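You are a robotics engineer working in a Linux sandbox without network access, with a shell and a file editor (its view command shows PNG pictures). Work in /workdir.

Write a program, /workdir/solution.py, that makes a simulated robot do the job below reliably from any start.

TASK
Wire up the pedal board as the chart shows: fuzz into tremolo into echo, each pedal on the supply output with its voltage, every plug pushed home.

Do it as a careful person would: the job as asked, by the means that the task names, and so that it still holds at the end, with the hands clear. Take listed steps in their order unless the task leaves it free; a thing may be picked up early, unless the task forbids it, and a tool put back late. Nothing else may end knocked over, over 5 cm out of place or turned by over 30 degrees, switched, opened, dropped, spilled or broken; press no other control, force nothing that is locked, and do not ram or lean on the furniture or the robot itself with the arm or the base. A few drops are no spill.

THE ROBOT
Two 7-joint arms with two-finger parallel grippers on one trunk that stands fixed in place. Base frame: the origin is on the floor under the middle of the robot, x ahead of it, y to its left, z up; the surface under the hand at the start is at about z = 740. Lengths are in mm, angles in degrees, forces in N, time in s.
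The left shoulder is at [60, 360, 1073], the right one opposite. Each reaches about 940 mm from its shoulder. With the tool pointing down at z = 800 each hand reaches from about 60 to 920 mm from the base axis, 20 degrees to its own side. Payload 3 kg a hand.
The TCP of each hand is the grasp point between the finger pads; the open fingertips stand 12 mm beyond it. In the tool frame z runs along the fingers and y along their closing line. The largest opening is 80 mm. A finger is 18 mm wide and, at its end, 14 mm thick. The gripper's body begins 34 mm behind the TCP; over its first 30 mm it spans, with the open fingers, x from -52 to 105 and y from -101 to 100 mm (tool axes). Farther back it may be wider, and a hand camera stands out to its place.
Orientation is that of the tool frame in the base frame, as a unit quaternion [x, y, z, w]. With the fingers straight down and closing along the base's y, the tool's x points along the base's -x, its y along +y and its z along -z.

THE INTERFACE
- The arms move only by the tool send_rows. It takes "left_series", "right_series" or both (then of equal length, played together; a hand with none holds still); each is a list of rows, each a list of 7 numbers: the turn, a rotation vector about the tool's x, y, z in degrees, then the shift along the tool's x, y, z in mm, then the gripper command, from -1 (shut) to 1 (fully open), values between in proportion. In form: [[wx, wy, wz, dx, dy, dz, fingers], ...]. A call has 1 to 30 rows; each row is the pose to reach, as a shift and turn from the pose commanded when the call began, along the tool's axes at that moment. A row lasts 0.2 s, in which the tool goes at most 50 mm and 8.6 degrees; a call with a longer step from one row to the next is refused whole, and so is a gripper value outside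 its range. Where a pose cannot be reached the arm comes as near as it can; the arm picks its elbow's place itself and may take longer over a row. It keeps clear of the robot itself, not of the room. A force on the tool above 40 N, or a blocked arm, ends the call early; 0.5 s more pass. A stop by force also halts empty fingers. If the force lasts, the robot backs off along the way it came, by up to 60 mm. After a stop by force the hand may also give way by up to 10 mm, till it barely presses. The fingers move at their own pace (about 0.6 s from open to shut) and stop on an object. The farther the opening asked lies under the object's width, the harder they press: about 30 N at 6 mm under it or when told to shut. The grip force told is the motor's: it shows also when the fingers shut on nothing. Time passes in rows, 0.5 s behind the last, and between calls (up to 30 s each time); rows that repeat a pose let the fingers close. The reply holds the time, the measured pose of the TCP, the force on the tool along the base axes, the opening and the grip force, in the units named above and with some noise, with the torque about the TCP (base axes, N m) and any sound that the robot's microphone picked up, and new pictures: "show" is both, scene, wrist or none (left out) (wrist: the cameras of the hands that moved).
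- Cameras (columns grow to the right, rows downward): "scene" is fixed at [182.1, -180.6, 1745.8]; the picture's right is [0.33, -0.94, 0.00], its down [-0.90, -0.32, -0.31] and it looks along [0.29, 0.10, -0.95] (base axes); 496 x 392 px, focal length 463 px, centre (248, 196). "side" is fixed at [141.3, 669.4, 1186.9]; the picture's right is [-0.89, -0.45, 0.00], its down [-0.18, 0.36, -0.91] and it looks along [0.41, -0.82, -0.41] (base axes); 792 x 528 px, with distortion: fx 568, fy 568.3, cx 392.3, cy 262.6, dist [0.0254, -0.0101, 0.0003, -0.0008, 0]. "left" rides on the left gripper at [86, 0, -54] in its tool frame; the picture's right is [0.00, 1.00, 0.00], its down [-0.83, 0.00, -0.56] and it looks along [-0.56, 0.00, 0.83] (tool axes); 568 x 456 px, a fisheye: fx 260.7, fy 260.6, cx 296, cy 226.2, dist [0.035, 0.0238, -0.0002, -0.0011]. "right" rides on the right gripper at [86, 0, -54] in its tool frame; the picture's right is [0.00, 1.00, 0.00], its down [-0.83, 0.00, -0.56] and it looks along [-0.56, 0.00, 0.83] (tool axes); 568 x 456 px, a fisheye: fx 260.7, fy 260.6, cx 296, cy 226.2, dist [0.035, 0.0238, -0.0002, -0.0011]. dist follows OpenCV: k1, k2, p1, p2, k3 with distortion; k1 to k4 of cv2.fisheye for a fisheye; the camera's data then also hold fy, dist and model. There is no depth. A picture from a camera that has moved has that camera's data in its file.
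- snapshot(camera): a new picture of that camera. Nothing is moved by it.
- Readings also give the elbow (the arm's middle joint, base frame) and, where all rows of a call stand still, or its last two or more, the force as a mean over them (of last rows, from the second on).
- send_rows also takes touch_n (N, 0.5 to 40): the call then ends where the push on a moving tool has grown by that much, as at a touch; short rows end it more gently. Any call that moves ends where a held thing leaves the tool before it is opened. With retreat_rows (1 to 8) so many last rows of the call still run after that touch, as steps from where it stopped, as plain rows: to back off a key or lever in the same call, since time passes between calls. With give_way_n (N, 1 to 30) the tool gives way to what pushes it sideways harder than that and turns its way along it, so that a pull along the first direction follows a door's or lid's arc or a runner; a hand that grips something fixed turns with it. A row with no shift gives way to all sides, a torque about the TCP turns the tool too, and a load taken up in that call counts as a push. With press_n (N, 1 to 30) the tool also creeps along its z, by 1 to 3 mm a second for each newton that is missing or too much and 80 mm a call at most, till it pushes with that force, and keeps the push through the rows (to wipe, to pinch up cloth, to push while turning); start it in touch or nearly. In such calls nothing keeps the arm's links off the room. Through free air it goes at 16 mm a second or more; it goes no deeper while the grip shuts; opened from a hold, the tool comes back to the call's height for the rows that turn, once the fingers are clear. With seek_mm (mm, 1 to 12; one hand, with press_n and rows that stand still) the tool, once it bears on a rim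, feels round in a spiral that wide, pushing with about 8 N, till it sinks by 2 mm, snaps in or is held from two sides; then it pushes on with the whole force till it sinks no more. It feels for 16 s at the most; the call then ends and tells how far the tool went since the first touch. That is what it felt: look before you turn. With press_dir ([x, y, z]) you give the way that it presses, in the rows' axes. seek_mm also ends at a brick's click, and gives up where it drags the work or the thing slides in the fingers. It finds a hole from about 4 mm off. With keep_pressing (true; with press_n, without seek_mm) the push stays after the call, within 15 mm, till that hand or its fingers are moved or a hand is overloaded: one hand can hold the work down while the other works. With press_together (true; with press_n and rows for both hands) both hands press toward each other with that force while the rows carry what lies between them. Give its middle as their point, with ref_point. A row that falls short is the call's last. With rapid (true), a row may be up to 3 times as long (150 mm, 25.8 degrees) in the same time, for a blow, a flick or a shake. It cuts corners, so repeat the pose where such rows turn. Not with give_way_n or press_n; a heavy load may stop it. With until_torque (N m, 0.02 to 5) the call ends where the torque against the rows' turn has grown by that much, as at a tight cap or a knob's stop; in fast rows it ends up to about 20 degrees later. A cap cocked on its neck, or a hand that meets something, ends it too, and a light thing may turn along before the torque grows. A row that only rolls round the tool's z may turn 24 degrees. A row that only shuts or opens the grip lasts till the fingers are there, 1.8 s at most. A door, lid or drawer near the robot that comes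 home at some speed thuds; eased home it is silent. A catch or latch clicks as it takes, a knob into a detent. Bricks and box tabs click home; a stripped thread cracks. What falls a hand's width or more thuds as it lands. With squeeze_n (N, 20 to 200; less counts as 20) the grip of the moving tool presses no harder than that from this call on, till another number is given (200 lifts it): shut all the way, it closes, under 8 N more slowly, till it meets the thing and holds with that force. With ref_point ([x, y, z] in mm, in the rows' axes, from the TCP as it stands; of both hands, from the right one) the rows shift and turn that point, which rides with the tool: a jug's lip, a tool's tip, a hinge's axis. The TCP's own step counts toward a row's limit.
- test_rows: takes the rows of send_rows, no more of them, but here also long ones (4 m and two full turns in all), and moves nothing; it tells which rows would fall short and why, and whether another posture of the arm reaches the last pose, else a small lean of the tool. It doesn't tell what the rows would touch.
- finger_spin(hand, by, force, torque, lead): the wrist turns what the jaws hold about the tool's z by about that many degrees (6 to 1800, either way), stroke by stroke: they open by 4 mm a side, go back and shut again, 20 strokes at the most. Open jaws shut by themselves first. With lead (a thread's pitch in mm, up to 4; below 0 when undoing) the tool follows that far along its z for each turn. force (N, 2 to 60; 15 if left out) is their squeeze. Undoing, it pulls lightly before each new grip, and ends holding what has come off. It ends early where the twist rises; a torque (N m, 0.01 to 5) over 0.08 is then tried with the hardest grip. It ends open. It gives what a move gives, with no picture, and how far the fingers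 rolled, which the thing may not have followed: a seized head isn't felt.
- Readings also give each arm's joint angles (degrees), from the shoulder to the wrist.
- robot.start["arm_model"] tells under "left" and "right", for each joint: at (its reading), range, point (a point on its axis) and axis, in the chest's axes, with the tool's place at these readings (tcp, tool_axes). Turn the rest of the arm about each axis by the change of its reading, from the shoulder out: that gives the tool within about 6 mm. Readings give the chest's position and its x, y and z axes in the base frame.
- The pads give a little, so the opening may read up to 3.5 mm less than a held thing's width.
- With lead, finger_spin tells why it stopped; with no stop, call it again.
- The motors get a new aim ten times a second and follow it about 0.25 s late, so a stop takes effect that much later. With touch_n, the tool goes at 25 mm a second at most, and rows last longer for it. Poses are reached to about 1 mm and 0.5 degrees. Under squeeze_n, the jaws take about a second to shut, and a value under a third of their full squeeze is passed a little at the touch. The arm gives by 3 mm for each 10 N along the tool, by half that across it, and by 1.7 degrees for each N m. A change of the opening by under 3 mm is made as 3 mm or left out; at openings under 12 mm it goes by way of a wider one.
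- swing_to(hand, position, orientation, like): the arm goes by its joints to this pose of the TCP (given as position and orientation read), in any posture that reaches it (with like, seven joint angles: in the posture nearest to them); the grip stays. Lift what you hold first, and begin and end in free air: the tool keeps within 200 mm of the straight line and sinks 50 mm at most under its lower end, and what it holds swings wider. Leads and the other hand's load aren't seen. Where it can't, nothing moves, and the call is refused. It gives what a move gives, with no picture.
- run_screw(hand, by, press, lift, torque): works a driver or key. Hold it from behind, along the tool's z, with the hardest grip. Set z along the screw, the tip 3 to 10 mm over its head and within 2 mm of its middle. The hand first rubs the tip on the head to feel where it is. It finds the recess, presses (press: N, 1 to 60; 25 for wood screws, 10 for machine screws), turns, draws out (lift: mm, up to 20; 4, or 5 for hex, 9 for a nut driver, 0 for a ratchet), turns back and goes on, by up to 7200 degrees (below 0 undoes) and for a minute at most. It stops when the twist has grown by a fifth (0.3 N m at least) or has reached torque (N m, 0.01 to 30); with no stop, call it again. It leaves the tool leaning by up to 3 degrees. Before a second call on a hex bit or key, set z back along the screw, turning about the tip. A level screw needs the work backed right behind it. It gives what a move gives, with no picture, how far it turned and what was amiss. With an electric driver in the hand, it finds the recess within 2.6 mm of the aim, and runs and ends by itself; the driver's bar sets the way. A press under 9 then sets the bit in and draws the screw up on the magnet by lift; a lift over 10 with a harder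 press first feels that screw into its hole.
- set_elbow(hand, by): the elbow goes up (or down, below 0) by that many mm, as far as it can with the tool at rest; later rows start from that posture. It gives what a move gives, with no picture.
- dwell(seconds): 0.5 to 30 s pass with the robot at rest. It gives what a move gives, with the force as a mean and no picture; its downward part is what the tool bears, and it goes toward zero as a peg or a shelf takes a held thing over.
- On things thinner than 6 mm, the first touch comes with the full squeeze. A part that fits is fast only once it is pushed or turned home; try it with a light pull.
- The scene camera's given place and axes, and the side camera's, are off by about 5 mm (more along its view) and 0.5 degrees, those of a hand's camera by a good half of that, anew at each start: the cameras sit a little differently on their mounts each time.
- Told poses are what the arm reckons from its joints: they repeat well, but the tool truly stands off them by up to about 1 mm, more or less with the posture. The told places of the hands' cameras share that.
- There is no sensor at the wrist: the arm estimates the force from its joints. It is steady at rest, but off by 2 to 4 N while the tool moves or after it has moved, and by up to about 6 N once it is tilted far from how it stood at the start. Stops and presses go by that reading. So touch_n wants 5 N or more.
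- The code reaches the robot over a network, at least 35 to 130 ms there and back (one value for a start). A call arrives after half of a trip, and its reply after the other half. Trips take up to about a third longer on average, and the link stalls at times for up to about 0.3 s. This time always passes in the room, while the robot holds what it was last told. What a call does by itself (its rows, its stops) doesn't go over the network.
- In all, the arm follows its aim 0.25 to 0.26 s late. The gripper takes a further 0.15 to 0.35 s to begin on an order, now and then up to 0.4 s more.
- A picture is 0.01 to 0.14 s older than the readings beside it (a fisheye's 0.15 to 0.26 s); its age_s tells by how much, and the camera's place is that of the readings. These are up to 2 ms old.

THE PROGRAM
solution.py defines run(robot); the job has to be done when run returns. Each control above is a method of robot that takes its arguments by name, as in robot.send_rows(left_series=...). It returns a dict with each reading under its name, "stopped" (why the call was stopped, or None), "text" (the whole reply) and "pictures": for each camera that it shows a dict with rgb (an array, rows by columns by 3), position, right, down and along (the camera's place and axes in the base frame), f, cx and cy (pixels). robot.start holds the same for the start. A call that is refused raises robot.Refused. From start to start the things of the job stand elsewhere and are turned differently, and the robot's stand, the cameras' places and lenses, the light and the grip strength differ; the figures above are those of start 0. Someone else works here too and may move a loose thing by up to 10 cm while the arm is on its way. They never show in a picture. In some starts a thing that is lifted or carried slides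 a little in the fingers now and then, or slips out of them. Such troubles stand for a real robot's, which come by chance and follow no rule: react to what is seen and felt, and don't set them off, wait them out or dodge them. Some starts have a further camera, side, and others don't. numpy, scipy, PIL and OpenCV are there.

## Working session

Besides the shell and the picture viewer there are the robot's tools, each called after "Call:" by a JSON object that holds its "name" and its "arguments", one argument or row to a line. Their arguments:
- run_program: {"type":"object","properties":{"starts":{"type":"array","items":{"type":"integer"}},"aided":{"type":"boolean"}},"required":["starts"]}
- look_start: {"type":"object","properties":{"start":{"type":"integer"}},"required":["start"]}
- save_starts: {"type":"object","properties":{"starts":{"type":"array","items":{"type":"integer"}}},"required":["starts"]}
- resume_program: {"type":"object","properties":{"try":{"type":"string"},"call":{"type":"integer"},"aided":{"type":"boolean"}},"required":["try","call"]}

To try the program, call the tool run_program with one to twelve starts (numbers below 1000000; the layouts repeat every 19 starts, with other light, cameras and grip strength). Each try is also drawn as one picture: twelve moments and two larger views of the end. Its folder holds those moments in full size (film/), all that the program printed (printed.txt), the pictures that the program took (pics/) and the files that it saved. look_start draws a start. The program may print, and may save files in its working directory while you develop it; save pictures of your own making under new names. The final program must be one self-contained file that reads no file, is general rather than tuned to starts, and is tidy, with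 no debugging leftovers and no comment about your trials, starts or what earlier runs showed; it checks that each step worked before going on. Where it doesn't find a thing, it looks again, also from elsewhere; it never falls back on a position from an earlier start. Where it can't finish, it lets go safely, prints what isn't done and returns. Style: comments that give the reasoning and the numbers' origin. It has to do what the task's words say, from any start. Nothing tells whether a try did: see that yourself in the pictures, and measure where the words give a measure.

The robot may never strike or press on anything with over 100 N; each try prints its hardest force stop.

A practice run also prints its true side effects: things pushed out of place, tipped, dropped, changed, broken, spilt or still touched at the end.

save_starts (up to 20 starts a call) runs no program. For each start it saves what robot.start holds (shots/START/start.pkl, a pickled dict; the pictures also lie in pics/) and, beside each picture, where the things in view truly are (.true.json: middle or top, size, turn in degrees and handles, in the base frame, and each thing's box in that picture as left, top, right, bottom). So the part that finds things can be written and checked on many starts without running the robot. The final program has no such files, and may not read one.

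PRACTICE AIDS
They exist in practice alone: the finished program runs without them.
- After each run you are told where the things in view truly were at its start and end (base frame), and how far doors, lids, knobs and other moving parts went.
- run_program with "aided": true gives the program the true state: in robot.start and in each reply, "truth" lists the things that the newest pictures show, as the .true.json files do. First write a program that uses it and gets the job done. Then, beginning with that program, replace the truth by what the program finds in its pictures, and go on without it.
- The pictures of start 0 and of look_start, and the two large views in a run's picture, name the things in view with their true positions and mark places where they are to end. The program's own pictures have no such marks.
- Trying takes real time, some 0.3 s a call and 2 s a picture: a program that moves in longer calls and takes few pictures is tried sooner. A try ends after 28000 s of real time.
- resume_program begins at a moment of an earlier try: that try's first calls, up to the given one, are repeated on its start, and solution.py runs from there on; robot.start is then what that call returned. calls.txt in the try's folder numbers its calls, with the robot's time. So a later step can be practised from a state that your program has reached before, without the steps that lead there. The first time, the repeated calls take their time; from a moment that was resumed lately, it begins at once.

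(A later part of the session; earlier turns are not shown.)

```bash
cd /workdir/dev; cat p3_plan.py
```

```text
@dataclass(eq=False)
class Lead:
    kind: Kind
    ends: list              # the plugs that are not in a jack, as last known; None if never seen
    jacks: tuple = ()       # its two jacks, once a plug is in one of them
    setbacks: int = 0       # a measure of how much has failed since then


def identify(leads, found, scene, board, plugged):
    """Share the plugs found out among the loose ends of the leads of one kind: a list for each
    lead, with None for an end that is not seen. Most plugs lie where they lay before; where
    both ends of a lead are loose and either has moved, the cord between them has to be there."""
    slots = [(lead, end) for lead in leads for end in lead.ends]
    found = found[:len(slots) + 1]
    options = found + [None] * max(1, len(slots) - len(found))
    traces = {}

    def single(lead, end, plug):
        if plug is None:
            return 105.0
        cost = 90.0 * max(0.0, 0.9 - plug.score)
        if end is not None:
            shift = plug.distance(end)
            cost += 2.0 * min(shift, 8.0) + 0.08 * shift + 0.03 * abs(wrapped(plug.heading - end.heading))
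        for jack in plugged.intersection(lead.jacks):
            span = np.linalg.norm(plug.point(-PLUG_TAIL) - board.jack(jack))
            cost += max(0.0, span - lead.kind.cord_lengths[1] - PLUG_TAIL)
        return cost

    def paired(lead, one, other):
        if one is None or other is None:
            return 25.0
        if None not in lead.ends and max(one.distance(lead.ends[0]), other.distance(lead.ends[1])) < 8.0:
            return 0.0
        for plug in (one, other):
            if plug not in traces:
                traces[plug] = dict(zip(found, scene.follow(plug, found)))
        # A lead that nobody has touched is folded in two, with its plugs side by side.
        folded = 0.3 * min(one.distance(other), 150.0) if None in lead.ends else 0.0
        return min(traces[one][other], 70.0) / 2 + min(traces[other][one], 70.0) / 2 + folded

    singles = np.array([[single(*slot, plug) for plug in options] for slot in slots])
    choices = np.array(list(itertools.permutations(range(len(options)), len(slots))))
    bounds = singles[np.arange(len(slots)), choices].sum(1)
    least, best = np.inf, None
    for index in bounds.argsort():
        if bounds[index] >= least:
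            break
        chosen = iter(options[i] for i in choices[index])
        shares = [[next(chosen) for _ in lead.ends] for lead in leads]
        cost = bounds[index] + sum(paired(lead, *share) for lead, share in zip(leads, shares) if len(share) == 2)
        if cost < least:
            least, best = cost, shares
    dbg('  identify', leads[0].kind.name, len(found), 'of', len(slots), 'cost', round(least), 'traces', len(traces))
    return best


# ---------------------------------------------------------------------------------------------
# Planning
# ---------------------------------------------------------------------------------------------
PLUG_IN, LAY_ASIDE, SWEEP, DRAG = "plug in", "lay aside", "sweep", "drag"
GRIP_AT = -15.0     # along the handle: the fingers then end 5 mm short of the jack
SKIM = 1.7          # of the fingertips over the table; they still reach well under a plug's axis
PLAY = 3.0          # between an open finger and the plug
DRAG_COST = 7.0     # where a plain grip costs 0, and laying a plug aside 3


@dataclass
class Move:
    """Something to do to a plug. The pose is the hand's once it is down at the table."""
    cost: float
    purpose: str
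    position: np.ndarray
    heading: float
    lean: float
    opening: float = 0.0
    along: float = GRIP_AT      # where the fingers take the plug
    push: np.ndarray = None     # the hand's way along the table in a sweep or a drag
    arm: Arm = None


def skimming(point, heading, lean, table_z):
    """The TCP with the fingertips just over the table and their middle line through `point`."""
    tilt = np.radians(lean)
    height = FINGERTIP * np.cos(tilt) + FINGER_HALF_WIDTH * abs(np.sin(tilt)) + SKIM
    return point + (table_z + height - point[2]) * (UP - np.tan(tilt) * unit(heading))


class Planner:
    """Finds the best next move that brings one plug toward one jack. The hand's body is 200 mm
    wide and lower than the pedals when the fingers are at the table, so a plug that lies along
    the board can't be taken square: it is first taken aslant and laid aside, swept out, or
    dragged out by its cord. With a `lane`, the plug is only to be laid off those points."""

    def __init__(self, job, lead, plug, jack, lane=None):
        self.job, self.lead, self.plug, self.jack, self.lane = job, lead, plug, jack, lane
        self.board, self.table_z = job.board, job.board.origin[2]
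        self.others = [other for other in job.obstacles
                       if other.distance(plug) > 6.0 or abs(wrapped(other.heading - plug.heading)) > 30.0]
        self.anchors = [self.board.point(-PLUG_TAIL, JACKS[name][0]) for name in job.plugged.intersection(lead.jacks)]
        self.solids = np.array(board_parts(job.plugged))
        self.solids[:, 2, 0] = -100.0       # the hand comes from above, so it can't get under any

    def clutter(self, points, cell):
        """What lies under points of `cell` mm2 each, as mm2 of red cord; summed along the last
        axis. Black cord is hardly thicker than the fingers skim, and a plug is a real obstacle."""
        seen = self.job.scene.at(points)
        amount = (1.0 * (seen[..., RED] > 0.5) + 0.5 * (seen[..., BLACK] > 0.5)
                  + 0.15 * (1.0 - seen[..., :HIDDEN].sum(-1)).clip(0.0))
        amount *= ~self.plug.covers(points, 2.0, tail=PLUG_TAIL + 8.0)
        for other in self.others:
            amount += 8.0 * other.covers(points, 0.5)
        return cell * amount.sum(-1)

    def footprint(self, point, heading, opening):
        """The clutter under the fingers, and that between them."""
        along, across = lattice((-9.5, 9.5), (0.0, 1.0), step=(1.5, 0.1)).T[..., None]
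        line, sideways = point + along * unit(heading), unit(heading + 90.0)
        under = sum(self.clutter(line + side * (opening / 2 - 0.5 + 15.0 * across) * sideways, 1.85) for side in (1.0, -1.0))
        return under, self.clutter(line + (across - 0.5) * opening * sideways, 0.12 * opening)

    def clear(self, position, heading, lean, opening):
        """Whether the hand keeps clear of the board and of the plugs in it: by 3.5 mm, and by
        1.5 mm with the fingertips, which a small turn of the hand hardly moves."""
        parts = np.concatenate([lattice(*part, step=7.0) for part in hand_parts(opening)])
        points = np.stack(self.board.coordinates(parts @ tool_axes(heading, lean).T + position), -1)
        near = (points[:, 0] > -PLUG_TAIL - 5.0) & (points[:, 2] < KNOB_TOP + 5.0)
        outside = np.maximum(self.solids[..., 0] - points[near, None], points[near, None] - self.solids[..., 1])
        return np.all(np.linalg.norm(outside.clip(0.0), axis=2).T > np.where(parts[near, 2] > -8.0, 1.5, 3.5))

    def takes_square(self, plug, spare=0.0):
        """Whether the board leaves room for a plain grip on a plug, with so many mm to spare."""
        point = plug.point(GRIP_AT) + spare * unit(self.board.heading)
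        return self.clear(skimming(point, plug.heading, 0.0, self.table_z), plug.heading, 0.0, 24.0)

    def inserts(self, arm, lean):
        """Whether the arm gets to the jack with a plug that it took at this lean."""
        return arm.reaches(self.board.jack(self.jack) - 15.0 * unit(self.board.heading), self.board.heading, lean)

    def within_lead(self, points, used):
        """Whether the cord, less the length `used`, gets to the points from a plug in a jack."""
        return np.all([np.linalg.norm(points - anchor, axis=-1) < self.plug.kind.cord_lengths[0] - used
                       for anchor in self.anchors], axis=0)

    def grips(self):
        plug, kind = self.plug, self.plug.kind
        along, across = lattice((2.0, kind.pin + 2.0), (-6.0, 6.0), step=2.0).T
        at_pin = self.clutter(plug.point(along, across), 3.6)
        # Each as (along, slant, shift sideways, extra opening, cost). Past a slant of 45 degrees
        # the pads' edges would miss the plug. The wide ones take it along with its neighbour.
        places = [(GRIP_AT, slant, 0.0, 0.0, abs(slant) / 30.0) for slant in (15, -15, 30, -30, 45, -45)]
        places += [(along, 0, shift, 0.0, cost + abs(shift) / 6.0) for shift in (0.0, 1.8, -1.8)
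                   for along, cost in ((GRIP_AT, 0.0), (-9.0, 0.3), (-22.0, 0.3), (kind.pin / 2, 1.0),
                                       (kind.pin - 1.0, 2.5), (-34.0, 2.0))]
        places += [(GRIP_AT, 0, side * extra / 2, extra, extra / 8.0) for extra in (6.0, 13.0, 22.0) for side in (1, -1)]
        for along, slant, shift, extra, cost in places:
            radius = PIN_RADIUS if along > 10.0 else kind.radius
            width = (2 * radius + 2 * FINGER_HALF_WIDTH * np.sin(np.radians(abs(slant)))) / np.cos(np.radians(slant))
            opening, point = width + 2 * PLAY + extra, plug.point(along, shift)
            under, between = self.footprint(point, plug.heading + slant, opening)
            for turn, lean in itertools.product((0.0, 180.0), (0.0, 10.0, 20.0, -10.0)):
                heading = plug.heading + slant + turn
                move = Move(cost + under / 30.0 + abs(lean) / 25.0, PLUG_IN,
                            skimming(point, heading, lean, self.table_z), heading, lean, opening, along)
                if along == GRIP_AT and abs(slant) <= 15 and turn == 0.0 and 0.0 <= lean <= 10.0:
                    yield replace(move, cost=move.cost + (under / 3 + between + at_pin) / 15.0)
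                yield replace(move, cost=move.cost + 3.0 + min(between / 25.0, 6.0), purpose=LAY_ASIDE)

    def sweeps(self):
        """The shut fingers come down beside the plug and push it to where it can be taken. That
        sweeps its neighbours along with it, so it is a last resort unless the board is in the way."""
        plug, kind = self.plug, self.plug.kind
        base = 12.0 if self.takes_square(plug) else 3.3
        for side, slant in itertools.product((90.0, -90.0), (0.0, 15.0, -15.0, 35.0, -35.0)):
            way = plug.heading + side + slant
            for length in np.arange(30.0, 141.0, 10.0):
                swept = replace(plug, shoulder=plug.shoulder + length * unit(way))
                if self.takes_square(swept, spare=12.0):
                    break
            else:
                continue
            if self.job.table.margin(swept.shoulder) < 70.0:
                continue
            along, across = lattice((-PLUG_TAIL, kind.pin), (kind.radius, length + 25.0), step=3.0).T
            in_the_way = self.clutter(plug.point(along) + across[:, None] * unit(way), 9.0)
            # Each as (along, the plug's radius there, cost): by its tail it is dragged, not pushed.
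            for along, radius, cost in ((-13.0, kind.radius, 0.0), (-26.0, kind.radius, 0.7), (-42.0, 3.0, 2.0),
                                        (kind.pin / 2 + 10.0, PIN_RADIUS, 2.5)):
                for play in (4.0, 1.0):
                    gap = ((radius + play + FINGER_THICKNESS * np.sin(np.radians(abs(slant))))
                           / np.cos(np.radians(slant)) + FINGER_HALF_WIDTH)
                    point = plug.point(along) - gap * unit(way)
                    total = (base + cost + length / 100.0 + abs(slant) / 60.0 + (4.0 - play) / 8.0
                             + self.footprint(point, way, 0.0)[0] / 40.0 + min(in_the_way / 400.0, 4.0))
                    for turn, lean in ((180.0, 0.0), (180.0, 10.0), (180.0, 20.0), (0.0, 0.0), (0.0, -10.0), (0.0, -20.0)):
                        yield Move(total + abs(lean) / 50.0, SWEEP, skimming(point, way + turn, lean, self.table_z),
                                   way + turn, lean, along=along, push=(length + play) * unit(way))

    def drags(self):
        """The fingers pinch the cord where it lies free and draw the plug out by it, tail first."""
        plug, kind, scene = self.plug, self.plug.kind, self.job.scene
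        along, across = lattice((-PLUG_TAIL, kind.pin), (-25.0, 25.0), step=3.0).T
        pulls = []
        for way, pull in itertools.product(self.board.heading + np.arange(0.0, 360.0, 15.0), (45.0, 80.0, 120.0)):
            drawn = Plug(kind, plug.point(-PLUG_TAIL) + (pull - PLUG_TAIL) * unit(way), way + 180.0)
            a, b, _ = self.board.coordinates(drawn.point(-PLUG_TAIL))
            too_near = max(a + 130.0, 0.0) * (abs(b) < PLATE[3] + 130.0)
            pulls.append((drawn, too_near / 20.0 + self.clutter(drawn.point(along, across), 9.0) / 200.0
                          + abs(wrapped(drawn.heading - plug.heading)) / 90.0))
        for length, points, headings, costs in scene.trace(plug, 241.0):
            point = np.r_[points[0], self.table_z]
            if length % 20.0 or scene.at(point)[kind.layer] < 0.5:
                continue
            crowding = sum(self.footprint(point, headings[0], 16.0)) - 20.0 * kind.cord_radius ** 2 / 1.4
            for drawn, cost in pulls:
                push = (drawn.point(-PLUG_TAIL - length) - point) * [1.0, 1.0, 0.0]
                if (self.job.table.margin([point + push, drawn.shoulder]).min() > 50.0
                        and self.within_lead(point + push, length + 25.0)):
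                    cost += DRAG_COST + (length + np.linalg.norm(push)) / 200.0 + costs[0] / 20.0 + max(crowding, 0.0) / 10.0
                    for heading in (headings[0], headings[0] + 180.0):
                        # A cord is so thin that the fingertips have to bear on the table.
                        position = skimming(point, heading, 0.0, self.table_z - SKIM - 1.0)
                        yield Move(cost, DRAG, position, heading, 0.0, 16.0, -PLUG_TAIL - length, push)

    def cheapest(self, moves, arms):
        """The cheapest of the moves that one of the arms can make, or None. Moves like those that
        have not led anywhere cost more, and so does the arm that would first have to come out."""
        offers = []
        for move in moves:
            for earlier in self.job.tried:
                apart = np.linalg.norm(earlier.position - move.position)
                if earlier.purpose == move.purpose and apart < 50.0:
                    move.cost += 3.0 if apart < 5.0 and abs(wrapped(earlier.heading - move.heading)) < 10.0 else 0.8
            offers += [replace(move, arm=arm, cost=move.cost + 0.6 * (arm is not self.job.arm)) for arm in arms]
        for move in sorted(offers, key=lambda move: move.cost):
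            poses = [(position, move.heading, move.lean)
                     for position in [move.position] + ([] if move.push is None else [move.position + move.push])]
            if (move.arm.roughly_reaches(move.position, move.heading, slack=1.0)
                    and all(self.clear(*pose, move.opening) and move.arm.reaches(*pose) for pose in poses)
                    and (move.purpose != PLUG_IN or self.inserts(move.arm, move.lean))):
                return move
        return None

    def best(self, arms):
        """The move to make, or None. Tracing the cord takes a while, so that waits till it may pay."""
        if self.lane is not None:
            return self.cheapest((move for move in self.grips() if move.purpose == LAY_ASIDE and move.cost < 10.0), arms)
        move = self.cheapest(itertools.chain(self.grips(), self.sweeps()), arms)
        if move is None or move.cost > DRAG_COST + 1.0:
            move = min(filter(None, (move, self.cheapest(self.drags(), arms))), key=lambda move: move.cost, default=None)
        return move

    def resting_place(self, move):
        """Where to lay down the plug that `move` has taken: on bare table, and so that an arm
        that reaches the jack can take it square. Gives the hand's pose and the plug."""
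        plug, arm, job = self.plug, move.arm, self.job
        turn = 180.0 * (abs(wrapped(move.heading - plug.heading)) > 90.0)
        takers = [other for other in job.arms if self.inserts(other, 0.0) or self.inserts(other, 10.0)] or job.arms
        spots = lattice((-240.0, -100.0), (-480.0, 320.0), (0.0, 330.0), step=np.array([20.0, 20.0, 30.0]))
        points, headings = self.board.point(*spots.T[:2], plug.kind.radius), self.board.heading + spots[:, 2]
        shoulders = points - GRIP_AT * unit(headings)
        tails = shoulders - PLUG_TAIL * unit(headings)
        good = (arm.roughly_reaches(points, headings + turn)
                & np.any([other.roughly_reaches(points, headings) for other in takers], axis=0)
                & (job.table.margin([shoulders, tails]).min(0) > 60.0)
                & self.within_lead(tails, used=85.0))     # by its bends
        if self.lane is not None:
            good &= np.minimum(cdist(shoulders, self.lane), cdist(tails, self.lane)).min(1) > 35.0
        points, headings, shoulders = points[good], headings[good], shoulders[good]
        along, across = lattice((-PLUG_TAIL - 10.0, plug.kind.pin + 8.0), (-30.0, 30.0), step=3.0).T[..., None]
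        around = shoulders[:, None] + along * unit(headings)[:, None] + across * unit(headings + 90.0)[:, None]
        turns = np.array([abs(arm.wrist_heading(point, heading + turn) - arm.heading)
                          for point, heading in zip(points, headings)])
        shifts = shoulders - plug.shoulder
        # A plug that is moved tail first piles up its cord beside it.
        costs = (self.clutter(around, 9.0) / 150.0 + np.linalg.norm(shifts, axis=1) / 100.0 + turns / 90.0
                 + np.maximum(-shifts @ unit(plug.heading) - 20.0, 0.0) / 80.0)
        for index in costs.argsort():
            laid = Plug(plug.kind, shoulders[index], headings[index])
            heading = laid.heading + turn
            position = skimming(laid.point(move.along), heading, move.lean, self.table_z)
            # Once let go, the cord turns the plug back by some 20 degrees.
            if (all(self.takes_square(replace(laid, heading=laid.heading + back), spare=12.0) for back in (20.0, -20.0))
                    and self.clear(position, heading, move.lean, 30.0) and arm.reaches(position, heading, move.lean)):
                return position, heading, laid
        return move.position, move.heading, plug
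```

```bash
cd /workdir/dev; sed -n 1,310p p4_job.py
```

```text
# ---------------------------------------------------------------------------------------------
# The job
# ---------------------------------------------------------------------------------------------
# What the chart shows, each lead with its right-hand jack first, and what it costs to make it
# before the others. The short patch lead is best made first, as it hangs clear of the rest.
CONNECTIONS = [(PATCH, ("tremolo IN", "fuzz OUT"), 0.0), (POWER, ("tremolo 18 V", "supply 18 V"), 8.0),
               (POWER, ("fuzz 9 V", "supply 9 V"), 9.0), (POWER, ("echo 12 V", "supply 12 V"), 10.0),
               (PATCH, ("tremolo OUT", "echo IN"), 12.0)]
KINDS = {jack: kind for kind, jacks, _ in CONNECTIONS for jack in jacks}
PAIRS = {jack: jacks for _, jacks, _ in CONNECTIONS for jack in jacks}

# Poses of the hand for looking: a, b, height, heading from the board's, lean.
CALIBRATION_POSES = [(-90, 0, 130, 0, 10), (-70, 110, 110, 0, 0), (-90, 130, 120, -35, 10), (-120, 0, 105, 0, 25),
                     (-40, 0, 150, 0, -10), (-70, -110, 110, 0, 0), (-90, -130, 120, 35, 10)]
BOARD_POSES = [(-100, 0, 125, 0, 10), (-70, 70, 115, 0, 5), (-70, -70, 115, 0, 5)]
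# At a lean of -25 the camera looks about straight down, with the hand out of its way.
SURVEY_POSES = [(-60, 170, 190, 0, -25), (-60, -110, 190, 0, -25), (-60, -400, 190, 0, -25)]
FURTHER_POSES = [(60, -400, 190, 0, -25), (-40, -620, 190, 0, -25),
                 (-130, -250, 150, 0, -20), (-130, 30, 150, 0, -20), (-30, 300, 150, 0, -15)]
CARRY = 112.0       # height of the TCP with a plug
HOME_GAP = 3.5      # a plug that is home is seen up to 3 mm short of it
PUSHES = 8          # the most for one plug that has jammed


class Job:
    def __init__(self, robot):
        readings = dict(robot.start)
        self.arms = [Arm(robot, readings, side) for side in ("left", "right")]
        self.arm = self.arms[0]     # the one that is out over the table; the other is parked
        self.board = self.table = self.scene = None
        self.leads = [Lead(kind, [None, None]) for kind, _, _ in CONNECTIONS]
        self.plugged = set()        # jacks with a plug in them
        self.doubts = {}            # jacks whose plug may not be home, with the pushes left for it
        self.checked = False        # whether all plugs were looked at since the last one went in
        self.lying = []             # the leads' loose plugs that the last survey saw
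        self.obstacles = []         # those, and whatever else looked much like a plug
        self.tried = []             # the moves made since a plug last went in
        self.robot = robot  #D

    def use(self, arm):
        if arm is not self.arm:
            self.arm.park()
            self.arm = arm

    def by_readiness(self):
        return sorted(self.arms, key=lambda arm: arm is not self.arm)

    # ---- Looking ----------------------------------------------------------------------------
    def look(self, a, b, height, turn, lean, arms=None):
        """A picture from a pose in board coordinates, or from as near to it as an arm gets."""
        position, heading = self.board.point(a, b, height), self.board.heading + turn
        for shift in (0.0, -25.0, 25.0, -50.0, 50.0, -100.0, 100.0, -150.0):
            for arm in arms or self.by_readiness():
                nearer = position + shift * unit(heading_of(position - arm.shoulder))
                if arm.reaches(nearer, heading, lean):
                    self.use(arm)
                    return arm.look(nearer, heading, lean)
        raise Trouble("no arm reaches a place to look from")

    def refit(self, view):
        """Bring the board's pose up to date, and give the jacks whose rings were seen."""
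        rough = Board(np.r_[self.board.origin[:2], self.arm.table_z], self.board.heading)
        board, _, (seen,) = fit_board([view.picture], rough, self.arm.mount)
        if seen:
            self.board = board
        self.note()  #D
        return seen

    def find_board(self):
        """From high up by the pedals' colours, then from near by the rings of the jacks."""
        self.robot.tag = 'overview'  #D
        for x in (430.0, 370.0, 500.0):
            rough = board_by_colour([self.arm.look(np.array([x, self.arm.sign * y, TABLE_Z + 260.0]), 0.0)
                                     for y in (140.0, 0.0, -140.0)])
            if rough is not None:
                self.board = rough
                view = self.look(*CALIBRATION_POSES[0], arms=[self.arm])
                self.board = board_by_rings(view, rough)
                dbg('  found', rough.origin, rough.heading, self.board.origin, round(self.board.heading, 1), len(find_rings(view, self.board, 9.0)))
                if len(find_rings(view, self.board, 9.0)) >= 0.4 * (len(JACKS) - len(self.plugged)):
                    return
        raise Trouble("the pedal board is not to be seen")

    def calibrate(self, arm):
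        """The told camera pose is some 3 mm off, a jack's hole 7 mm wide. The rings, seen from
        several sides, tell how the camera sits. They must still be free for that."""
        self.robot.tag = 'cal'  #D
        views = [self.look(*pose, arms=[arm]) for pose in CALIBRATION_POSES]
        board, mount, seen = fit_board([view.picture for view in views], self.board, arm.mount, calibrate=True)
        if min(map(len, seen)) < 5 or len(set.union(*seen)) < len(JACKS) - 2:
            raise Trouble("the jacks are not where the board was")
        self.board, arm.mount, arm.table_z = board, mount, board.origin[2]
        self.note(); dbg(arm.side, 'calibrated', board.origin, round(board.heading, 1), np.round(mount, 2) * 10, list(map(len, seen)))  #D

    def check_board(self):
        """Make sure that the board is where it was, and find it again if it is not."""
        free = set(JACKS) - self.plugged
        for again in (False, True):
            if again:
                dbg('  BOARD LOST')
                self.find_board()
            self.robot.tag = 'board'  #D
            seen = set()
            for pose in BOARD_POSES:
                view = self.look(*pose)
                seen |= self.refit(view)
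                # A board that is shifted by one jack would still show some rings in place.
                if len(seen & free) >= (0.4 if again else 0.65) * len(free):
                    for jack in seen & self.plugged:
                        self.check_plug(jack)
                    return view
                dbg('  board: few rings', len(seen), 'of', len(free))
        raise Trouble("too few of the jacks are to be seen")

    def check_plug(self, jack):
        """A jack shows its ring if its plug is out, but also if that is only partly in."""
        found = self.inspect(jack)
        if found is None:
            self.came_out(jack)
        elif found[1] >= HOME_GAP:
            self.doubts.setdefault(jack, PUSHES)

    def came_out(self, jack):
        """Take note that a jack has lost its plug."""
        dbg('  CAME OUT', jack)
        self.plugged.discard(jack)
        self.doubts.pop(jack, None)
        lead = next(lead for lead in self.leads if jack in lead.jacks)
        lead.ends.append(Plug(lead.kind, self.board.point(-40.0, JACKS[jack][0]), self.board.heading))
        if len(lead.ends) == 2:
            lead.jacks = ()

    def survey(self, thorough):
        """Map the table anew and find the leads' loose plugs in the map."""
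        self.arm.opening = 80.0
        views = [self.check_board()]
        self.robot.tag = 'survey'  #D
        for poses in (SURVEY_POSES, FURTHER_POSES):
            for pose in poses:
                views.append(self.look(*pose))
                self.note()  #D
            self.table = self.table or find_table(views[1:], self.board)
            self.scene = Scene()
            for view in views:
                self.scene.add(view, self.board, self.plugged, self.table)
            found = {kind: self.scene.plugs(kind, self.board.origin[2]) for kind in (PATCH, POWER)}
            if not thorough and all(sum(plug.score > 0.7 for plug in found[kind])
                                    >= sum(len(lead.ends) for lead in self.leads if lead.kind is kind) for kind in found):
                break
        self.lying = []
        for kind in found:
            leads = [lead for lead in self.leads if lead.kind is kind and lead.ends]
            if any(None in lead.ends for lead in leads):    # pairs made with a plug missing may be wrong
                for lead in leads:
                    lead.ends = lead.ends if lead.jacks else [None, None]
            if leads:
                for lead, share in zip(leads, identify(leads, found[kind], self.scene, self.board, self.plugged)):
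                    lead.ends = [plug or end for plug, end in zip(share, lead.ends)]
                    self.lying += [plug for plug in share if plug]
        self.obstacles = [plug for kind in found for plug in found[kind] if plug in self.lying or plug.score > 0.65]
        self.report(found)  #D

    def look_closely(self, lead, plug, move):
        """The plug as seen from just above, right before the hand comes down."""
        self.use(move.arm)
        arm = self.arm
        above = np.r_[move.position[:2], arm.table_z + HOVER]
        arm.travel(above, move.heading, move.lean)
        arm.raise_elbow()
        self.robot.tag = 'close'  #D
        view = arm.look(above, move.heading, move.lean)
        self.scene.add(view, self.board, self.plugged, self.table)
        self.note()  #D
        near = [other for other in self.scene.plugs(plug.kind, arm.table_z, least=0.35)
                if other.distance(plug) < 10.0 and abs(wrapped(other.heading - plug.heading)) < 30.0]
        if not near:
            raise Trouble(f"the {plug.kind.name} plug is no longer where it lay")
        # Seen at a slant, the rim of the handle's front stands out beyond the shoulder.
        sight = near[0].shoulder - view.position
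        seen = replace(near[0], shoulder=near[0].point(-plug.kind.radius * abs(sight @ unit(near[0].heading) / sight[2])))
        self.obstacles.remove(plug)
        lead.ends[lead.ends.index(plug)] = seen
        return seen

    # ---- Choosing ---------------------------------------------------------------------------
    def burial(self, lead, jacks):
        """The cost of hanging a lead's cord over other leads' loose plugs. It may come to lie
        anywhere between its jacks, as far out as its length goes. Near the board it hangs in the
        air and bars the hand."""
        spans = [JACKS[jack][0] for jack in jacks]
        tails, cost = self.board.point(-PLUG_TAIL, spans), 0.0
        for plug in (end for other in self.leads if other is not lead for end in other.ends if end):
            middle = plug.point(GRIP_AT)
            a, b, _ = self.board.coordinates(middle)
            if (min(spans) - 50.0 < b < max(spans) + 50.0
                    and np.linalg.norm(middle - tails, axis=1).sum() < lead.kind.cord_lengths[0] + 40.0):
                cost += lead.kind.cord_radius * (8.0 if a > -120.0 else 2.5)
        return cost

    def connection(self, lead):
        """The two jacks that a lead is best put to, and the cost of that. None if it has to wait:
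        only one lead of a kind is half done at a time, so that its plug can be told from the rest."""
        if lead.jacks:
            return -2.0, lead.jacks
        if any(other.kind is lead.kind and other.jacks and other.ends for other in self.leads):
            return np.inf, ()
        return min((cost + self.burial(lead, jacks), jacks) for kind, jacks, cost in CONNECTIONS
                   if kind is lead.kind and not self.plugged & set(jacks))

    def reluctance(self, lead, plug, jack):
        """What speaks against taking this plug to this jack now, on the scale of a move's cost."""
        cost = 10.0 * any(other.kind is lead.kind and None in other.ends for other in self.leads)
        if lead.jacks:
            return cost
        mate, first = lead.ends[1 - lead.ends.index(plug)] or plug, jack == PAIRS[jack][0]
        # A mate that lies close to the board goes first, before its own cord can shut it in.
        (own, a), (_, b), _ = self.board.coordinates([plug.point(GRIP_AT), mate.point(GRIP_AT)])
        cost += 12.0 * (a > max(own, -85.0) and abs(b) < PLATE[3] + 40.0)
        cost += 6.0 * (a > -105.0 and abs(b - JACKS[jack][0]) < 75.0)
        # Of two plugs far apart, the farther one would be carried across the other.
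        own, other = np.linalg.norm([plug.shoulder, mate.shoulder] - self.board.jack(jack), axis=1)
        cost += max(own - other - 50.0, 0.0) / 50.0
        # The bend of a folded lead takes along any light plug that lies in it.
        for other in self.lying:
            offset = other.point(GRIP_AT) - (plug.shoulder + mate.shoulder) / 2
            cost += 5.0 * (other.kind is lead.kind is POWER and other not in lead.ends
                           and -260.0 < offset @ unit(plug.heading) < 0.0 and abs(offset @ unit(plug.heading + 90.0)) < 45.0)
        # The leads nearest the board go first, as a lead is dragged over those between. The cord
        # stays uncrossed if the right one of its plugs goes to the right jack, and goes first.
        a, b, _ = self.board.coordinates((plug.shoulder + mate.shoulder) / 2)
        is_right = (mate.shoulder - plug.shoulder) @ unit(plug.heading + 90.0) >= 0.0
        return (cost + (max(-a, 0.0) + 3.0 * max(abs(b) - PLATE[3], 0.0)) / 20.0
                + 1.5 * (is_right != first) + 2.0 * (not first))

    def choose(self):
        """The planner for the easiest of all loose plugs, and its move."""
        options = [(cost + self.reluctance(lead, plug, jack), lead, plug, jack)
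                   for lead in self.leads if lead.ends for cost, jacks in [self.connection(lead)]
                   for plug in lead.ends if plug in self.lying for jack in jacks if jack not in self.plugged]
        least, best = np.inf, None
        for bias, *option in sorted(options, key=lambda option: option[0]):
            planner = Planner(self, *option)
            move = planner.best(self.arms) if bias < least else None
            if move: dbg('    option', planner.plug.kind.name, self.ab(planner.plug), planner.jack, round(bias, 1), move.purpose, round(move.cost, 1))  #D
            if move and bias + move.cost < least:
                least, best = bias + move.cost, (planner, move)
        if best is None:
            raise Trouble("no loose plug is in sight and within reach")
        return self.making_room(*best) or best

    def making_room(self, planner, move):
        """If a sweep would push one plug into another, the planner and the move that take the
        other out of its lane first."""
        if move.purpose != SWEEP:
            return None
        plug = planner.plug
        along, ahead = lattice((-PLUG_TAIL, plug.kind.pin), (0.0, np.linalg.norm(move.push) + 20.0), step=8.0).T
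        lane = plug.point(along) + ahead[:, None] * unit(heading_of(move.push))
        for lead in self.leads:
            for other in lead.ends:
                if other is not plug and other in self.lying and other.covers(lane, 4.0).any():
                    clearing = Planner(self, lead, other, planner.jack, lane)
                    if move := clearing.best(self.arms):
                        dbg('    making room')
                        return clearing, move
        return None

    # ---- Acting -----------------------------------------------------------------------------
    def lower(self, position, heading, lean):
        """Come down from above, feeling for anything in the way. Gives how far short it ends."""
        arm = self.arm
        arm.travel(np.r_[position[:2], arm.table_z + HOVER], heading, lean, pace=25.0)
        if not arm.move(position + 12.0 * UP, pace=15.0, touch_n=10.0)["stopped"]:
            if arm.move(position, pace=2.0, touch_n=7.0)["stopped"]:
                arm.move(arm.position + UP)
        return arm.position[2] - position[2]

    def sweep(self, plug, move):
        arm = self.arm
        arm.fingers(0.0)
        if self.lower(move.position, move.heading, move.lean) > 5.5:
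            raise Trouble("the fingers came down on something")
        start = arm.position
        arm.move(start + move.push, pace=5.0, touch_n=12.0)
        swept = replace(plug, shoulder=plug.shoulder + (arm.position - start) * [1.0, 1.0, 0.0])
        arm.move(arm.position - 5.0 * unit(heading_of(move.push)) + 5.0 * UP)
        arm.rise()
        return swept

    def drag(self, plug, move):
        arm = self.arm
        arm.opening = move.opening
        if self.lower(move.position, move.heading, move.lean) > 5.5:
            raise Trouble("the fingers came down on something")
        arm.fingers(0.0)
        dbg('    pinch', arm.position[2] - move.position[2], arm.reading('opening'), arm.reading('wrist_force'))
        lift = JACK_HEIGHT * UP     # over the cords that hang from the jacks
        arm.move(arm.position + lift, pace=5.0, touch_n=8.0)
        arm.move(arm.position + move.push, pace=5.0, touch_n=8.0)
        dbg('    dragged', arm.reading('opening'), arm.reading('wrist_force'))
        arm.move(np.r_[arm.position[:2], move.position[2] + 10.0], pace=8.0)
        arm.fingers(move.opening)
        way = heading_of(plug.point(-PLUG_TAIL) - arm.position)
        drawn = Plug(plug.kind, np.r_[arm.position[:2], plug.shoulder[2]] - move.along * unit(way), way)
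        arm.rise()
        return drawn

    def grasp(self, plug, move):
```

```bash
cd /workdir/dev; sed -n 311,600p p4_job.py; cat devlog.py devjob.py
```

```text
        """Take the plug. Gives the TCP's height above its axis if it is held square and alone."""
        arm = self.arm
        arm.opening = move.opening
        short = self.lower(move.position, move.heading, move.lean)
        if short > 5.5:
            raise Trouble("the fingers came down on something")
        arm.fingers(0.0)
        width = arm.reading("opening")
        dbg('    grasp short', round(short, 1), 'width', width, 'force', arm.reading('wrist_force'), self.inhand(plug))
        if width < 2.0:
            raise Trouble(f"the fingers missed the {plug.kind.name} plug")
        # The pads give by about 1.4 mm on a handle.
        return arm.position[2] - plug.shoulder[2] if abs(width + 1.4 - 2 * plug.kind.radius) < 1.2 else None

    def carry(self, position, heading, lean):
        self.arm.rise(CARRY)
        if self.arm.holding():
            self.arm.travel(position, heading, lean, pace=22.0)
        if not self.arm.holding():
            raise Trouble("the plug slipped out of the fingers")

    def lay_aside(self, planner, move):
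        arm = self.arm
        position, heading, laid = planner.resting_place(move)
        dbg('    lay at', self.ab(laid))
        self.carry(np.r_[position[:2], arm.table_z + HOVER], heading, move.lean)
        # If more than the plug is in the grip, a short fall lets the cords draw them apart.
        bunch = arm.reading("opening") > 2 * laid.kind.radius
        self.lower(position + (20.0 if bunch else 1.0) * UP, heading, move.lean)
        arm.fingers(max(arm.reading("opening"), 2 * laid.kind.radius) + 8.0)
        arm.rise()
        return laid

    def plug_in(self, plug, move, jack, above_axis):
        """Carry the plug to its jack and push it in. False if it is still in the hand, outside."""
        arm, kind, b = self.arm, plug.kind, JACKS[jack][0]
        ahead = -move.along + above_axis * np.tan(np.radians(move.lean))    # the shoulder, of the TCP
        # The cord is drawn along well before the board, and the plug comes to the jack from there.
        waypoint = self.board.point(-150.0, b, CARRY)
        if arm.reaches(waypoint, self.board.heading, move.lean):
            self.carry(waypoint, self.board.heading, move.lean)
        self.robot.tag = 'jack'  #D
        # The hand hides what is straight before it, so it looks from the side.
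        for side in (-np.sign(b), np.sign(b)):
            if jack in self.refit(self.look(-65.0, b + 55.0 * side, CARRY, 0.0, move.lean, arms=[arm])):
                break
        else:
            dbg('    jack not seen')
            return False
        way = unit(self.board.heading)
        home = self.board.jack(jack) + (SEAT - ahead) * way + (above_axis + 0.5) * UP
        before = home - (kind.pin + 7.0) * way
        self.carry(np.r_[(before - 8.0 * way)[:2], arm.table_z + HOVER], self.board.heading, move.lean)
        arm.move(before - 8.0 * way, pace=12.0, touch_n=10.0)
        self.robot.tag = 'pre'  #D
        arm.go(before, self.board.heading, move.lean, pace=4.0, rest=1)
        dbg('    pre', self.inhand(plug), arm.reading('opening'), arm.reading('wrist_force'), arm.reading('joint angles'))
        snaps = arm.snaps
        # 9 N slide the pin in as far as the jack's spring.
        arm.rows([(arm.position, arm.axes)] * 3, press_n=9.0, seek_mm=5.0, press_dir=(arm.axes.T @ way).tolist())
        depth = kind.pin + (arm.position - home) @ way
        dbg('    seek depth', round(depth, 1), 'off', np.array(self.board.coordinates(arm.position)) - self.board.coordinates(home), arm.snaps - snaps)
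        if depth < 1.0 or not self.push_home(jack, kind.pin - depth, snaps):
            # Without a snap, only a pin that is well inside holds the plug up till the next push.
            short, *aside = np.subtract(self.board.coordinates(home), self.board.coordinates(arm.position))
            inside = -2.0 < short < kind.pin - 8.0 and np.hypot(*aside) < 3.5
            dbg('      no snap', round(short, 1), np.round(aside, 1), inside)
            if not inside and not arm.move(before - 8.0 * way, pace=5.0, touch_n=14.0)["stopped"]:
                return False
            self.doubts[jack] = PUSHES
        self.release(jack)
        return True

    def push_home(self, jack, gap, snaps):
        """Push the held plug past the jack's spring; True if it has snapped since the count
        `snaps`. A pin that is a degree askew binds, and the board slides at about 20 N. So the
        push stays under that, while the plug is wiggled about the jack's mouth."""
        arm, way, mouth = self.arm, unit(self.board.heading), self.board.jack(jack)
        start, heading, lean = arm.position, arm.heading, arm.lean
        for force in (13.0, 14.5, 16.0):
            if arm.snaps > snaps or (arm.position - start) @ way > gap + 4.0:
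                break
            turns = [tool_axes(heading + np.cos(phase), lean + 1.5 * np.sin(phase))
                     for phase in np.radians(np.arange(60.0, 721.0, 60.0))] + [tool_axes(heading, lean)] * 2
            arm.rows([(mouth + turn @ arm.axes.T @ (arm.position - mouth), turn) for turn in turns],
                     press_n=force, press_dir=(arm.axes.T @ way).tolist())
            dbg('      push', force, round((arm.position - start) @ way - gap, 1), 'F', arm.reading("wrist_force"), arm.snaps - snaps)
        if arm.snaps == snaps and self.doubts.get(jack, 0) > 1:
            arm.move(arm.position + 4.0 * way, rest=2)      # harder, but too short to shift the board far
            dbg('      stroke', round((arm.position - start) @ way - gap, 1), 'F', arm.reading("wrist_force"), arm.snaps - snaps)
        # The arm gives by 1.5 mm for each 10 N: it draws back by that much, so as to let go unloaded.
        arm.move(arm.position - 0.15 * np.clip(-arm.reading("wrist_force") @ way, 0.0, 24.0) * way, rest=1)
        return arm.snaps > snaps

    def release(self, jack):
        self.arm.fingers(2 * KINDS[jack].radius + 7.0)
        self.arm.rise()

    def inspect(self, jack):
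        """The plug in a jack and its gap to home, or None, from right above."""
        self.robot.tag = 'in'  #D
        for aside in (0.0, 40.0):       # a cord that lies across may spoil one view
            b = JACKS[jack][0] - np.sign(JACKS[jack][0]) * aside
            found = plug_in_jack(self.look(5.0, b, 110.0, 0.0, -20.0), self.board, jack, KINDS[jack])
            self.note(); dbg('    INSPECT', jack, found and '%.1f %.2f' % (found[1], found[0].score), self.seated(jack))  #D
            if found and found[1] < HOME_GAP:
                break
        return found

    def take_in_jack(self, jack, arms):
        """Shut the fingers on the plug in a jack. Gives its gap to home, or None if it is gone."""
        self.check_board()
        if jack not in self.plugged:
            return None
        kind = KINDS[jack]
        # If cords hide the plug, the fingers feel for it halfway between loose and home.
        plug, gap = self.inspect(jack) or (Plug(kind, self.board.point(-5.0, JACKS[jack][0], JACK_HEIGHT), self.board.heading), 4.0)
        position = plug.point(GRIP_AT) + 7.0 * UP
        arm, lean = next(((arm, lean) for lean in (0.0, 10.0) for arm in arms
                          if arm.reaches(position, plug.heading, lean)), (arms[0], 0.0))
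        self.use(arm)
        arm.opening = 2 * kind.radius + 8.0
        if self.lower(position, plug.heading, lean) > 3.0:
            raise Trouble("the fingers came down on something")
        # A side load would bind the pin in the jack, so the hand gives way as the fingers shut.
        arm.fingers(0.0, rows=10, give_way_n=1.0)
        dbg('    again', jack, arm.reading('opening'), self.inhand(plug), arm.reading('wrist_force'))
        if arm.holding():
            return gap
        self.release(jack)
        self.came_out(jack)
        return None

    def push_again(self, jack):
        """A plug that was held askew jams in its jack. Let go, it has lined up with the hole, so
        take it anew and push."""
        self.doubts[jack] -= 1
        gap = self.take_in_jack(jack, self.by_readiness())
        if gap is not None:
            if self.push_home(jack, gap, self.arm.snaps) or gap < 1.0:
                del self.doubts[jack]
            self.release(jack)

    def haul_out(self, lead):
        """Free a plug that is buried under other cords: take its lead out of the jack again, and
        draw it away to the free table at the right till the buried end follows."""
        (jack,), arm = self.plugged.intersection(lead.jacks), self.arms[1]
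        self.tried.clear()
        dbg('  HAUL', jack)
        if self.take_in_jack(jack, [arm]) is None:
            return
        # A plug comes out at 6 to 10 N.
        if arm.move(arm.position - (lead.kind.pin + 8.0) * unit(self.board.heading), pace=2.0, touch_n=14.0)["stopped"]:
            self.release(jack)
            self.doubts[jack] = PUSHES
            return
        self.came_out(jack)
        arm.popped = False
        _, start, _ = self.table.coordinates(arm.position)
        # A cord's length past the last jack and its hanging cord.
        end = self.table.coordinates(self.board.origin)[1] - PLATE[3] - 90.0 - lead.kind.cord_lengths[0]
        for along, turn in ((start - 60.0, -45.0), (end, -90.0)):
            self.carry(self.table.point(120.0, along, CARRY), self.table.heading + turn, 0.0)
        lead.ends = [Plug(lead.kind, np.r_[arm.position[:2], arm.table_z] + along * unit(arm.heading), arm.heading + turn)
                     for along, turn in ((-GRIP_AT, 0.0), (-PLUG_TAIL - lead.kind.cord_lengths[0], 180.0))]
        self.let_go()

    def step(self, thorough):
        """Look at the table, and make one move with one plug."""
        self.survey(thorough)
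        try:
            planner, move = self.choose()
        except Trouble:
            for lead in self.leads:
                lead.setbacks += 3
            raise
        lead, jack = planner.lead, planner.jack
        lead.setbacks += 1 + (move.cost > 5.0)
        try:
            plug = self.look_closely(lead, planner.plug, move)
            planner = Planner(self, lead, plug, jack, planner.lane)
            planned = planner.best([self.arm])
            if planned is None:
                raise Trouble("the hand can't get at the plug")
            move = planned
        finally:
            self.tried.append(move)
        index = lead.ends.index(plug)
        dbg('  MOVE', round(self.arm.readings['clock']), self.arm.side, move.purpose, plug.kind.name, self.ab(plug), '->', jack, 'cost', round(move.cost, 1), 'along', move.along, 'slant', round(wrapped(move.heading - plug.heading)), 'lean', move.lean, 'open', round(move.opening), move.push if move.push is not None else '')
        if move.push is not None:
            lead.ends[index] = self.sweep(plug, move) if move.purpose == SWEEP else self.drag(plug, move)
            return
        above_axis = self.grasp(plug, move)
        if move.purpose == PLUG_IN and above_axis is not None and self.plug_in(plug, move, jack, above_axis):
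            self.plugged.add(jack)
            self.checked = False
            lead.jacks, lead.setbacks = PAIRS[jack], 0
            del lead.ends[index]
            self.tried.clear()
        else:
            lead.ends[index] = self.lay_aside(planner, move)

    def check_all(self):
        """Look at every plug once more, as a later cord may have tugged at it."""
        self.arm.opening = 80.0
        self.check_board()
        for arm in self.arms:
            arm.popped = False
        for jack in sorted(self.plugged, key=lambda jack: JACKS[jack][0]):
            found = self.inspect(jack)
            if found is None or found[1] >= HOME_GAP:
                self.doubts.setdefault(jack, 1)
        self.checked = True

    def let_go(self):
        """Put down whatever the hand holds, if it can where it came from, and rise."""
        arm = self.arm
        if arm.holding():
            if self.tried:
                if self.board.coordinates(arm.position)[0] > -60.0 and arm.position[2] > arm.table_z + 25.0:
                    arm.move(arm.position - 40.0 * unit(self.board.heading), pace=5.0, touch_n=8.0)
                with contextlib.suppress(Trouble):
                    move = self.tried[-1]
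                    arm.travel(np.r_[move.position[:2], arm.table_z + HOVER], move.heading, move.lean, pace=22.0)
            arm.move(skimming(arm.position, arm.heading, arm.lean, arm.table_z + 2.0), pace=10.0, touch_n=7.0)
            arm.fingers(arm.reading("opening") + 9.0)
        with contextlib.suppress(Trouble):
            arm.rise()

    def prepare(self):
        self.arms[1].park()
        for attempts_left in (2, 1, 0):
            try:
                self.find_board()
                for arm in self.by_readiness():
                    self.calibrate(arm)
                return
            except Trouble as trouble:
                dbg('  TROUBLE', trouble)
                if not attempts_left:
                    raise

    def work(self):
        """Go on till all is done, or till a long run of steps has brought no further plug in."""
        thorough, most, idle, reason = True, 0, 0, "no plug would go in"
        while idle < 30:
            to_push = [jack for jack, pushes in self.doubts.items() if pushes]
            stuck = [lead for lead in self.leads if lead.jacks and lead.ends and lead.setbacks >= 6]
            try:
                if to_push:
                    self.push_again(to_push[0])
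                elif any(arm.popped for arm in self.arms):
                    self.check_all()
                elif stuck:
                    stuck[0].setbacks = 0
                    self.haul_out(stuck[0])
                elif any(lead.ends for lead in self.leads):
                    self.step(thorough)
                    thorough = False
                elif not self.checked:
                    self.check_all()
                else:
                    return
            except Trouble as trouble:
                dbg('  TROUBLE', trouble)
                self.let_go()
                thorough, reason = True, str(trouble)
            idle = 0 if len(self.plugged) > most else idle + 1
            most = max(most, len(self.plugged))
        raise Trouble(reason)

    def run(self):
        try:
            self.prepare()
            self.work()
        except Trouble as trouble:
            print(f"Giving up: {trouble}.")
        with contextlib.suppress(Trouble):
            self.let_go()
            self.arm.park()
        undone = [f"{one} to {other}" for _, (one, other), _ in CONNECTIONS if not self.plugged >= {one, other}]
        undone += [f"the plug in {jack} may not be home" for jack in self.doubts]
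        print("Not done: " + "; ".join(undone) if undone else "All five leads are plugged in and home.")
        self.final()  #D


def run(robot):
    robot = Logged(robot)  #D
    Job(robot).run()


# ---- development only ----
import pickle as _pickle, time as _time, builtins as _b
_pf = open('out.txt', 'w')
def dbg(*a):
    _pf.write(' '.join(str(v) for v in a) + '\n'); _pf.flush()
np.set_printoptions(precision=1, suppress=True, linewidth=200)
class Logged:
    def __init__(s, robot):
        s._r = robot; s.start = robot.start; s.Refused = robot.Refused; s.n = 0; s.k = 0; s.e = 0; s.tag = ''; s.last = dict(robot.start); s.extra = {}
        s.f = open('log.pks', 'wb')
    def __getattr__(s, name):
        def f(**kw):
            r = getattr(s._r, name)(**kw)
            if name != 'test_rows':
                s.n += 1
                s.last.update(r)
                if r.get('pictures'):
                    _pickle.dump((s.tag, s.n, {k: v for k, v in s.last.items() if k != 'arm_model'}, dict(s.extra)), s.f); s.f.flush(); s.k += len(r["pictures"]); s.e += 1
                if r.get('stopped') or r.get('heard'): dbg('      call', s.n, name, 't', r['clock'], r.get('heard', ''), '|', (r.get('stopped') or '')[:130])
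            return r
        return f

def _truth(self): return [t for t in self.robot.last.get('truth', []) if 'plug' in t['name']]
def _note(self):
    self.robot.extra[self.arm.side] = (self.board.origin, self.board.heading, self.arm.mount); self.robot.extra['plugged'] = set(self.plugged)
def _ab(self, p):
    if p is None: return '-'
    a, b, _ = self.board.coordinates(p.shoulder); return '(%d,%d,%d)' % (a, b, wrapped(p.heading - self.board.heading))
def _report(self, found):
    dbg('SURVEY', round(self.arm.readings['clock']), 'pic', self.robot.e, 'board', self.board.origin[:2], round(self.board.heading, 1), ' | '.join(l.kind.name[1] + ' ' + ' '.join(self.ab(e) + ('' if e in self.lying else '?') + ('' if e is None or e.score > .7 else '%.2f' % e.score) for e in l.ends) for l in self.leads if l.ends), 'extra', [self.ab(p) for k in found for p in found[k] if p not in self.lying])
    im = render(self.scene, self.lying); cv2.imwrite('scene%03d.jpg' % self.robot.e, im[..., ::-1])
def render(sc, plugs):
    w = np.argwhere(sc.detail > 0); lo, hi = w.min(0), w.max(0); l = sc.layers[lo[0]:hi[0], lo[1]:hi[1]]
    im = np.ascontiguousarray(np.clip(l[...,RED,None]*[255,40,40]+l[...,METAL,None]*[60,200,255]*(1-l[...,BLACK,None])+l[...,BARE,None]*[230,220,190]+l[...,HIDDEN,None]*[90,90,130]+np.clip(1-l.sum(2),0,1)[...,None]*[60,120,60],0,255).astype(np.uint8))
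    P = lambda p: (int(round(p[1]-sc.CORNER[1]-lo[1])), int(round(p[0]-sc.CORNER[0]-lo[0])))
    for p in plugs: cv2.line(im, P(p.point(-p.kind.handle)), P(p.point(0)), (0,255,0), 1); cv2.circle(im, P(p.point(0)), 3, (0,160,0), 1)
    return im[::-1, ::-1]
def _inhand(self, plug):
    T = _truth(self); arm = self.arm
    if not T: return ''
    t = min(T, key=lambda u: np.linalg.norm(np.array(u['centre']) - arm.position))
    return '%s yaw %d tilt %s' % (arm.axes.T @ (np.array(t['centre']) - arm.position), wrapped(2 * (t['yaw'] - 90 - arm.heading)) / 2, t['tilt'])
def _seated(self, jack):
    T = _truth(self)
    if not T: return ''
    t = min(T, key=lambda u: np.linalg.norm(np.array(u['centre']) - self.board.jack(jack)))
    return np.array(self.board.coordinates(t['centre'])) - [-3.4 if 'red' in t['name'] else -13.8, JACKS[jack][0], 40]
def _final(self):
    dbg('END plugged', len(self.plugged), 'doubts', self.doubts, 'clock', round(self.arm.readings['clock']), 'pics', self.robot.k)
Job.note, Job.ab, Job.report, Job.inhand, Job.seated, Job.final = _note, _ab, _report, _inhand, _seated, _final
```

```bash
cd /workdir/dev; ls ../runs/021_start74 | head -40; cat sc.py; python3 sc.py 021_start74:n5,n6,n7,n8,n9,n10,n11,n12 4 0.5 900; grep -n -A14 "drag patch" ../runs/021_start74/out.txt | cut -c1-220
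```

```text
calls.txt
film
film.png
log.pks
out.txt
pics
printed.txt
scene027.jpg
scene033.jpg
scene039.jpg
scene044.jpg
scene050.jpg
scene056.jpg
scene061.jpg
scene067.jpg
scene073.jpg
scene083.jpg
scene094.jpg
scene105.jpg
scene114.jpg
scene123.jpg
scene132.jpg
scene141.jpg
scene150.jpg
scene159.jpg
scene168.jpg
scene177.jpg
scene186.jpg
scene195.jpg
scene204.jpg
scene213.jpg
scene222.jpg
scene231.jpg
scene240.jpg
scene249.jpg
scene258.jpg
scene267.jpg
scene276.jpg
scene285.jpg
scene294.jpg
import sys,glob,cv2,numpy as np
sys.path.insert(0,'/workdir/dev'); from lg import sheet
ims=[]
for spec in sys.argv[1].split(','):
    if ':' in spec: run,spec=spec.split(':')
    fs=sorted(glob.glob(f'/workdir/runs/{run}/scene*.jpg'))
    f=fs[int(spec[1:])] if spec[0]=='n' else f'/workdir/runs/{run}/scene{int(spec):03d}.jpg'
    im=cv2.imread(f)[...,::-1]
    m=((im[...,0].astype(int)-im[...,1])>120)&(im[...,0]>200); ys,xs=np.nonzero(m); cx=int(np.median(xs)) if len(xs) else im.shape[1]//2
    W=int(sys.argv[4]) if len(sys.argv)>4 else 800
    x0=max(0,min(cx-W//2,im.shape[1]-W)); im=np.ascontiguousarray(im[-380:,x0:x0+W]); cv2.putText(im,f'{run[4:]} {f[-7:-4]}',(5,22),0,0.8,(255,255,0),2); ims.append(im)
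sheet(ims,int(sys.argv[2]) if len(sys.argv)>2 else 2,float(sys.argv[3]) if len(sys.argv)>3 else 0.55)
68:  MOVE 453 right drag patch (-147,61,104) -> tremolo OUT cost 9.8 along -98.0 slant -166 lean 0.0 open 16 [-121.3  -92.5    0. ]
69-      call 146 send_rows t 461.5  | stopped in row 6 (right hand): the force on the tool changed by as much as was asked; the commanded pose now lies on the row's lin
70-    pinch 3.409559900606041 3.5 [-0.5  0.6 -0.1]
71-    dragged 3.5 [ 0.6  1.7 -1.5]
72-  identify patch 3 of 2 cost 69 traces 2
73-  identify power 4 of 4 cost 10 traces 0
74-SURVEY 489 pic 61 board [633.9 -48.9] -4.3 o (-136,-351,-173) (-142,-312,-173) | o (-244,-433,177) (-241,-393,176) | a (-246,-30,102) (-259,-29,97) extra ['(-223,-136,-75)']
75-    option patch (-246,-30,102) tremolo OUT 24.7 drag 10.6
76-    option patch (-259,-29,97) tremolo OUT 26.2 drag 10.1
77-    option patch (-259,-29,97) echo IN 26.7 drag 10.1
78-    option patch (-246,-30,102) echo IN 28.2 drag 10.6
79-    option power (-142,-312,-173) fuzz 9 V 32.5 plug in 0.0
80-  MOVE 504 right plug in power (-140,-313,-173) -> fuzz 9 V cost 0.0 along -15.0 slant 0 lean 0.0 open 16 
81-    grasp short 0.3 width 8.5 force [ 0.   0.5 -1.5] [-1.5  0.5  9. ] yaw -2 tilt 91
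82-    pre [-3.  -0.6  8.6] yaw -2 tilt 91 8.5 [-0.2  0.9 -0.7] [ 34.6  34.5  -8.5 115.9   9.7  30.2  23.4]
--
101:  MOVE 656 right drag patch (-245,-34,102) -> tremolo OUT cost 10.5 along -138.0 slant -158 lean 0.0 open 16 [ 92.2 275.2   0. ]
102-    pinch 1.0050575074938024 3.5 [0.6 1.2 3. ]
103-    dragged 3.5 [-1.   0.  -1.8]
104-      call 216 send_rows t 688.9 thud, thud | 
105-  identify patch 0 of 2 cost 235 traces 0
106-  identify power 2 of 2 cost 3 traces 0
107-SURVEY 719 pic 83 board [633.9 -48.7] -4.3 o (-244,-434,178) (-241,-394,176) | a (-196,0,-119)? (-259,-29,98)? extra []
108-    option power (-241,-394,176) echo 12 V 54.7 plug in 1.0
109-      swung [ -11.9  -19.4    0.2  161.    -0.7   48.5 -183.4]
110-  MOVE 740 right plug in power (-238,-395,176) -> echo 12 V cost 0.4 along -15.0 slant 0 lean 10.0 open 16 
111-    grasp short -0.6 width 8.5 force [ 0.6  0.  -0.2] [-1.9 -0.  10. ] yaw -2 tilt 91
112-    pre [-3.9 -0.5  9.8] yaw -3 tilt 91 8.5 [-0.6  0.9  1.1] [ 44.6  40.5 -10.  107.5  -1.3  25.1  43. ]
113-      call 245 send_rows t 792.1  | stopped in row 3 (right hand): it sank and bears again, or is held from two sides; the commanded pose is now the measured one
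114-    seek depth 5.0 off [-4.5 -0.7 -0.7] 0
115-      call 246 send_rows t 795.4 snap | 
```

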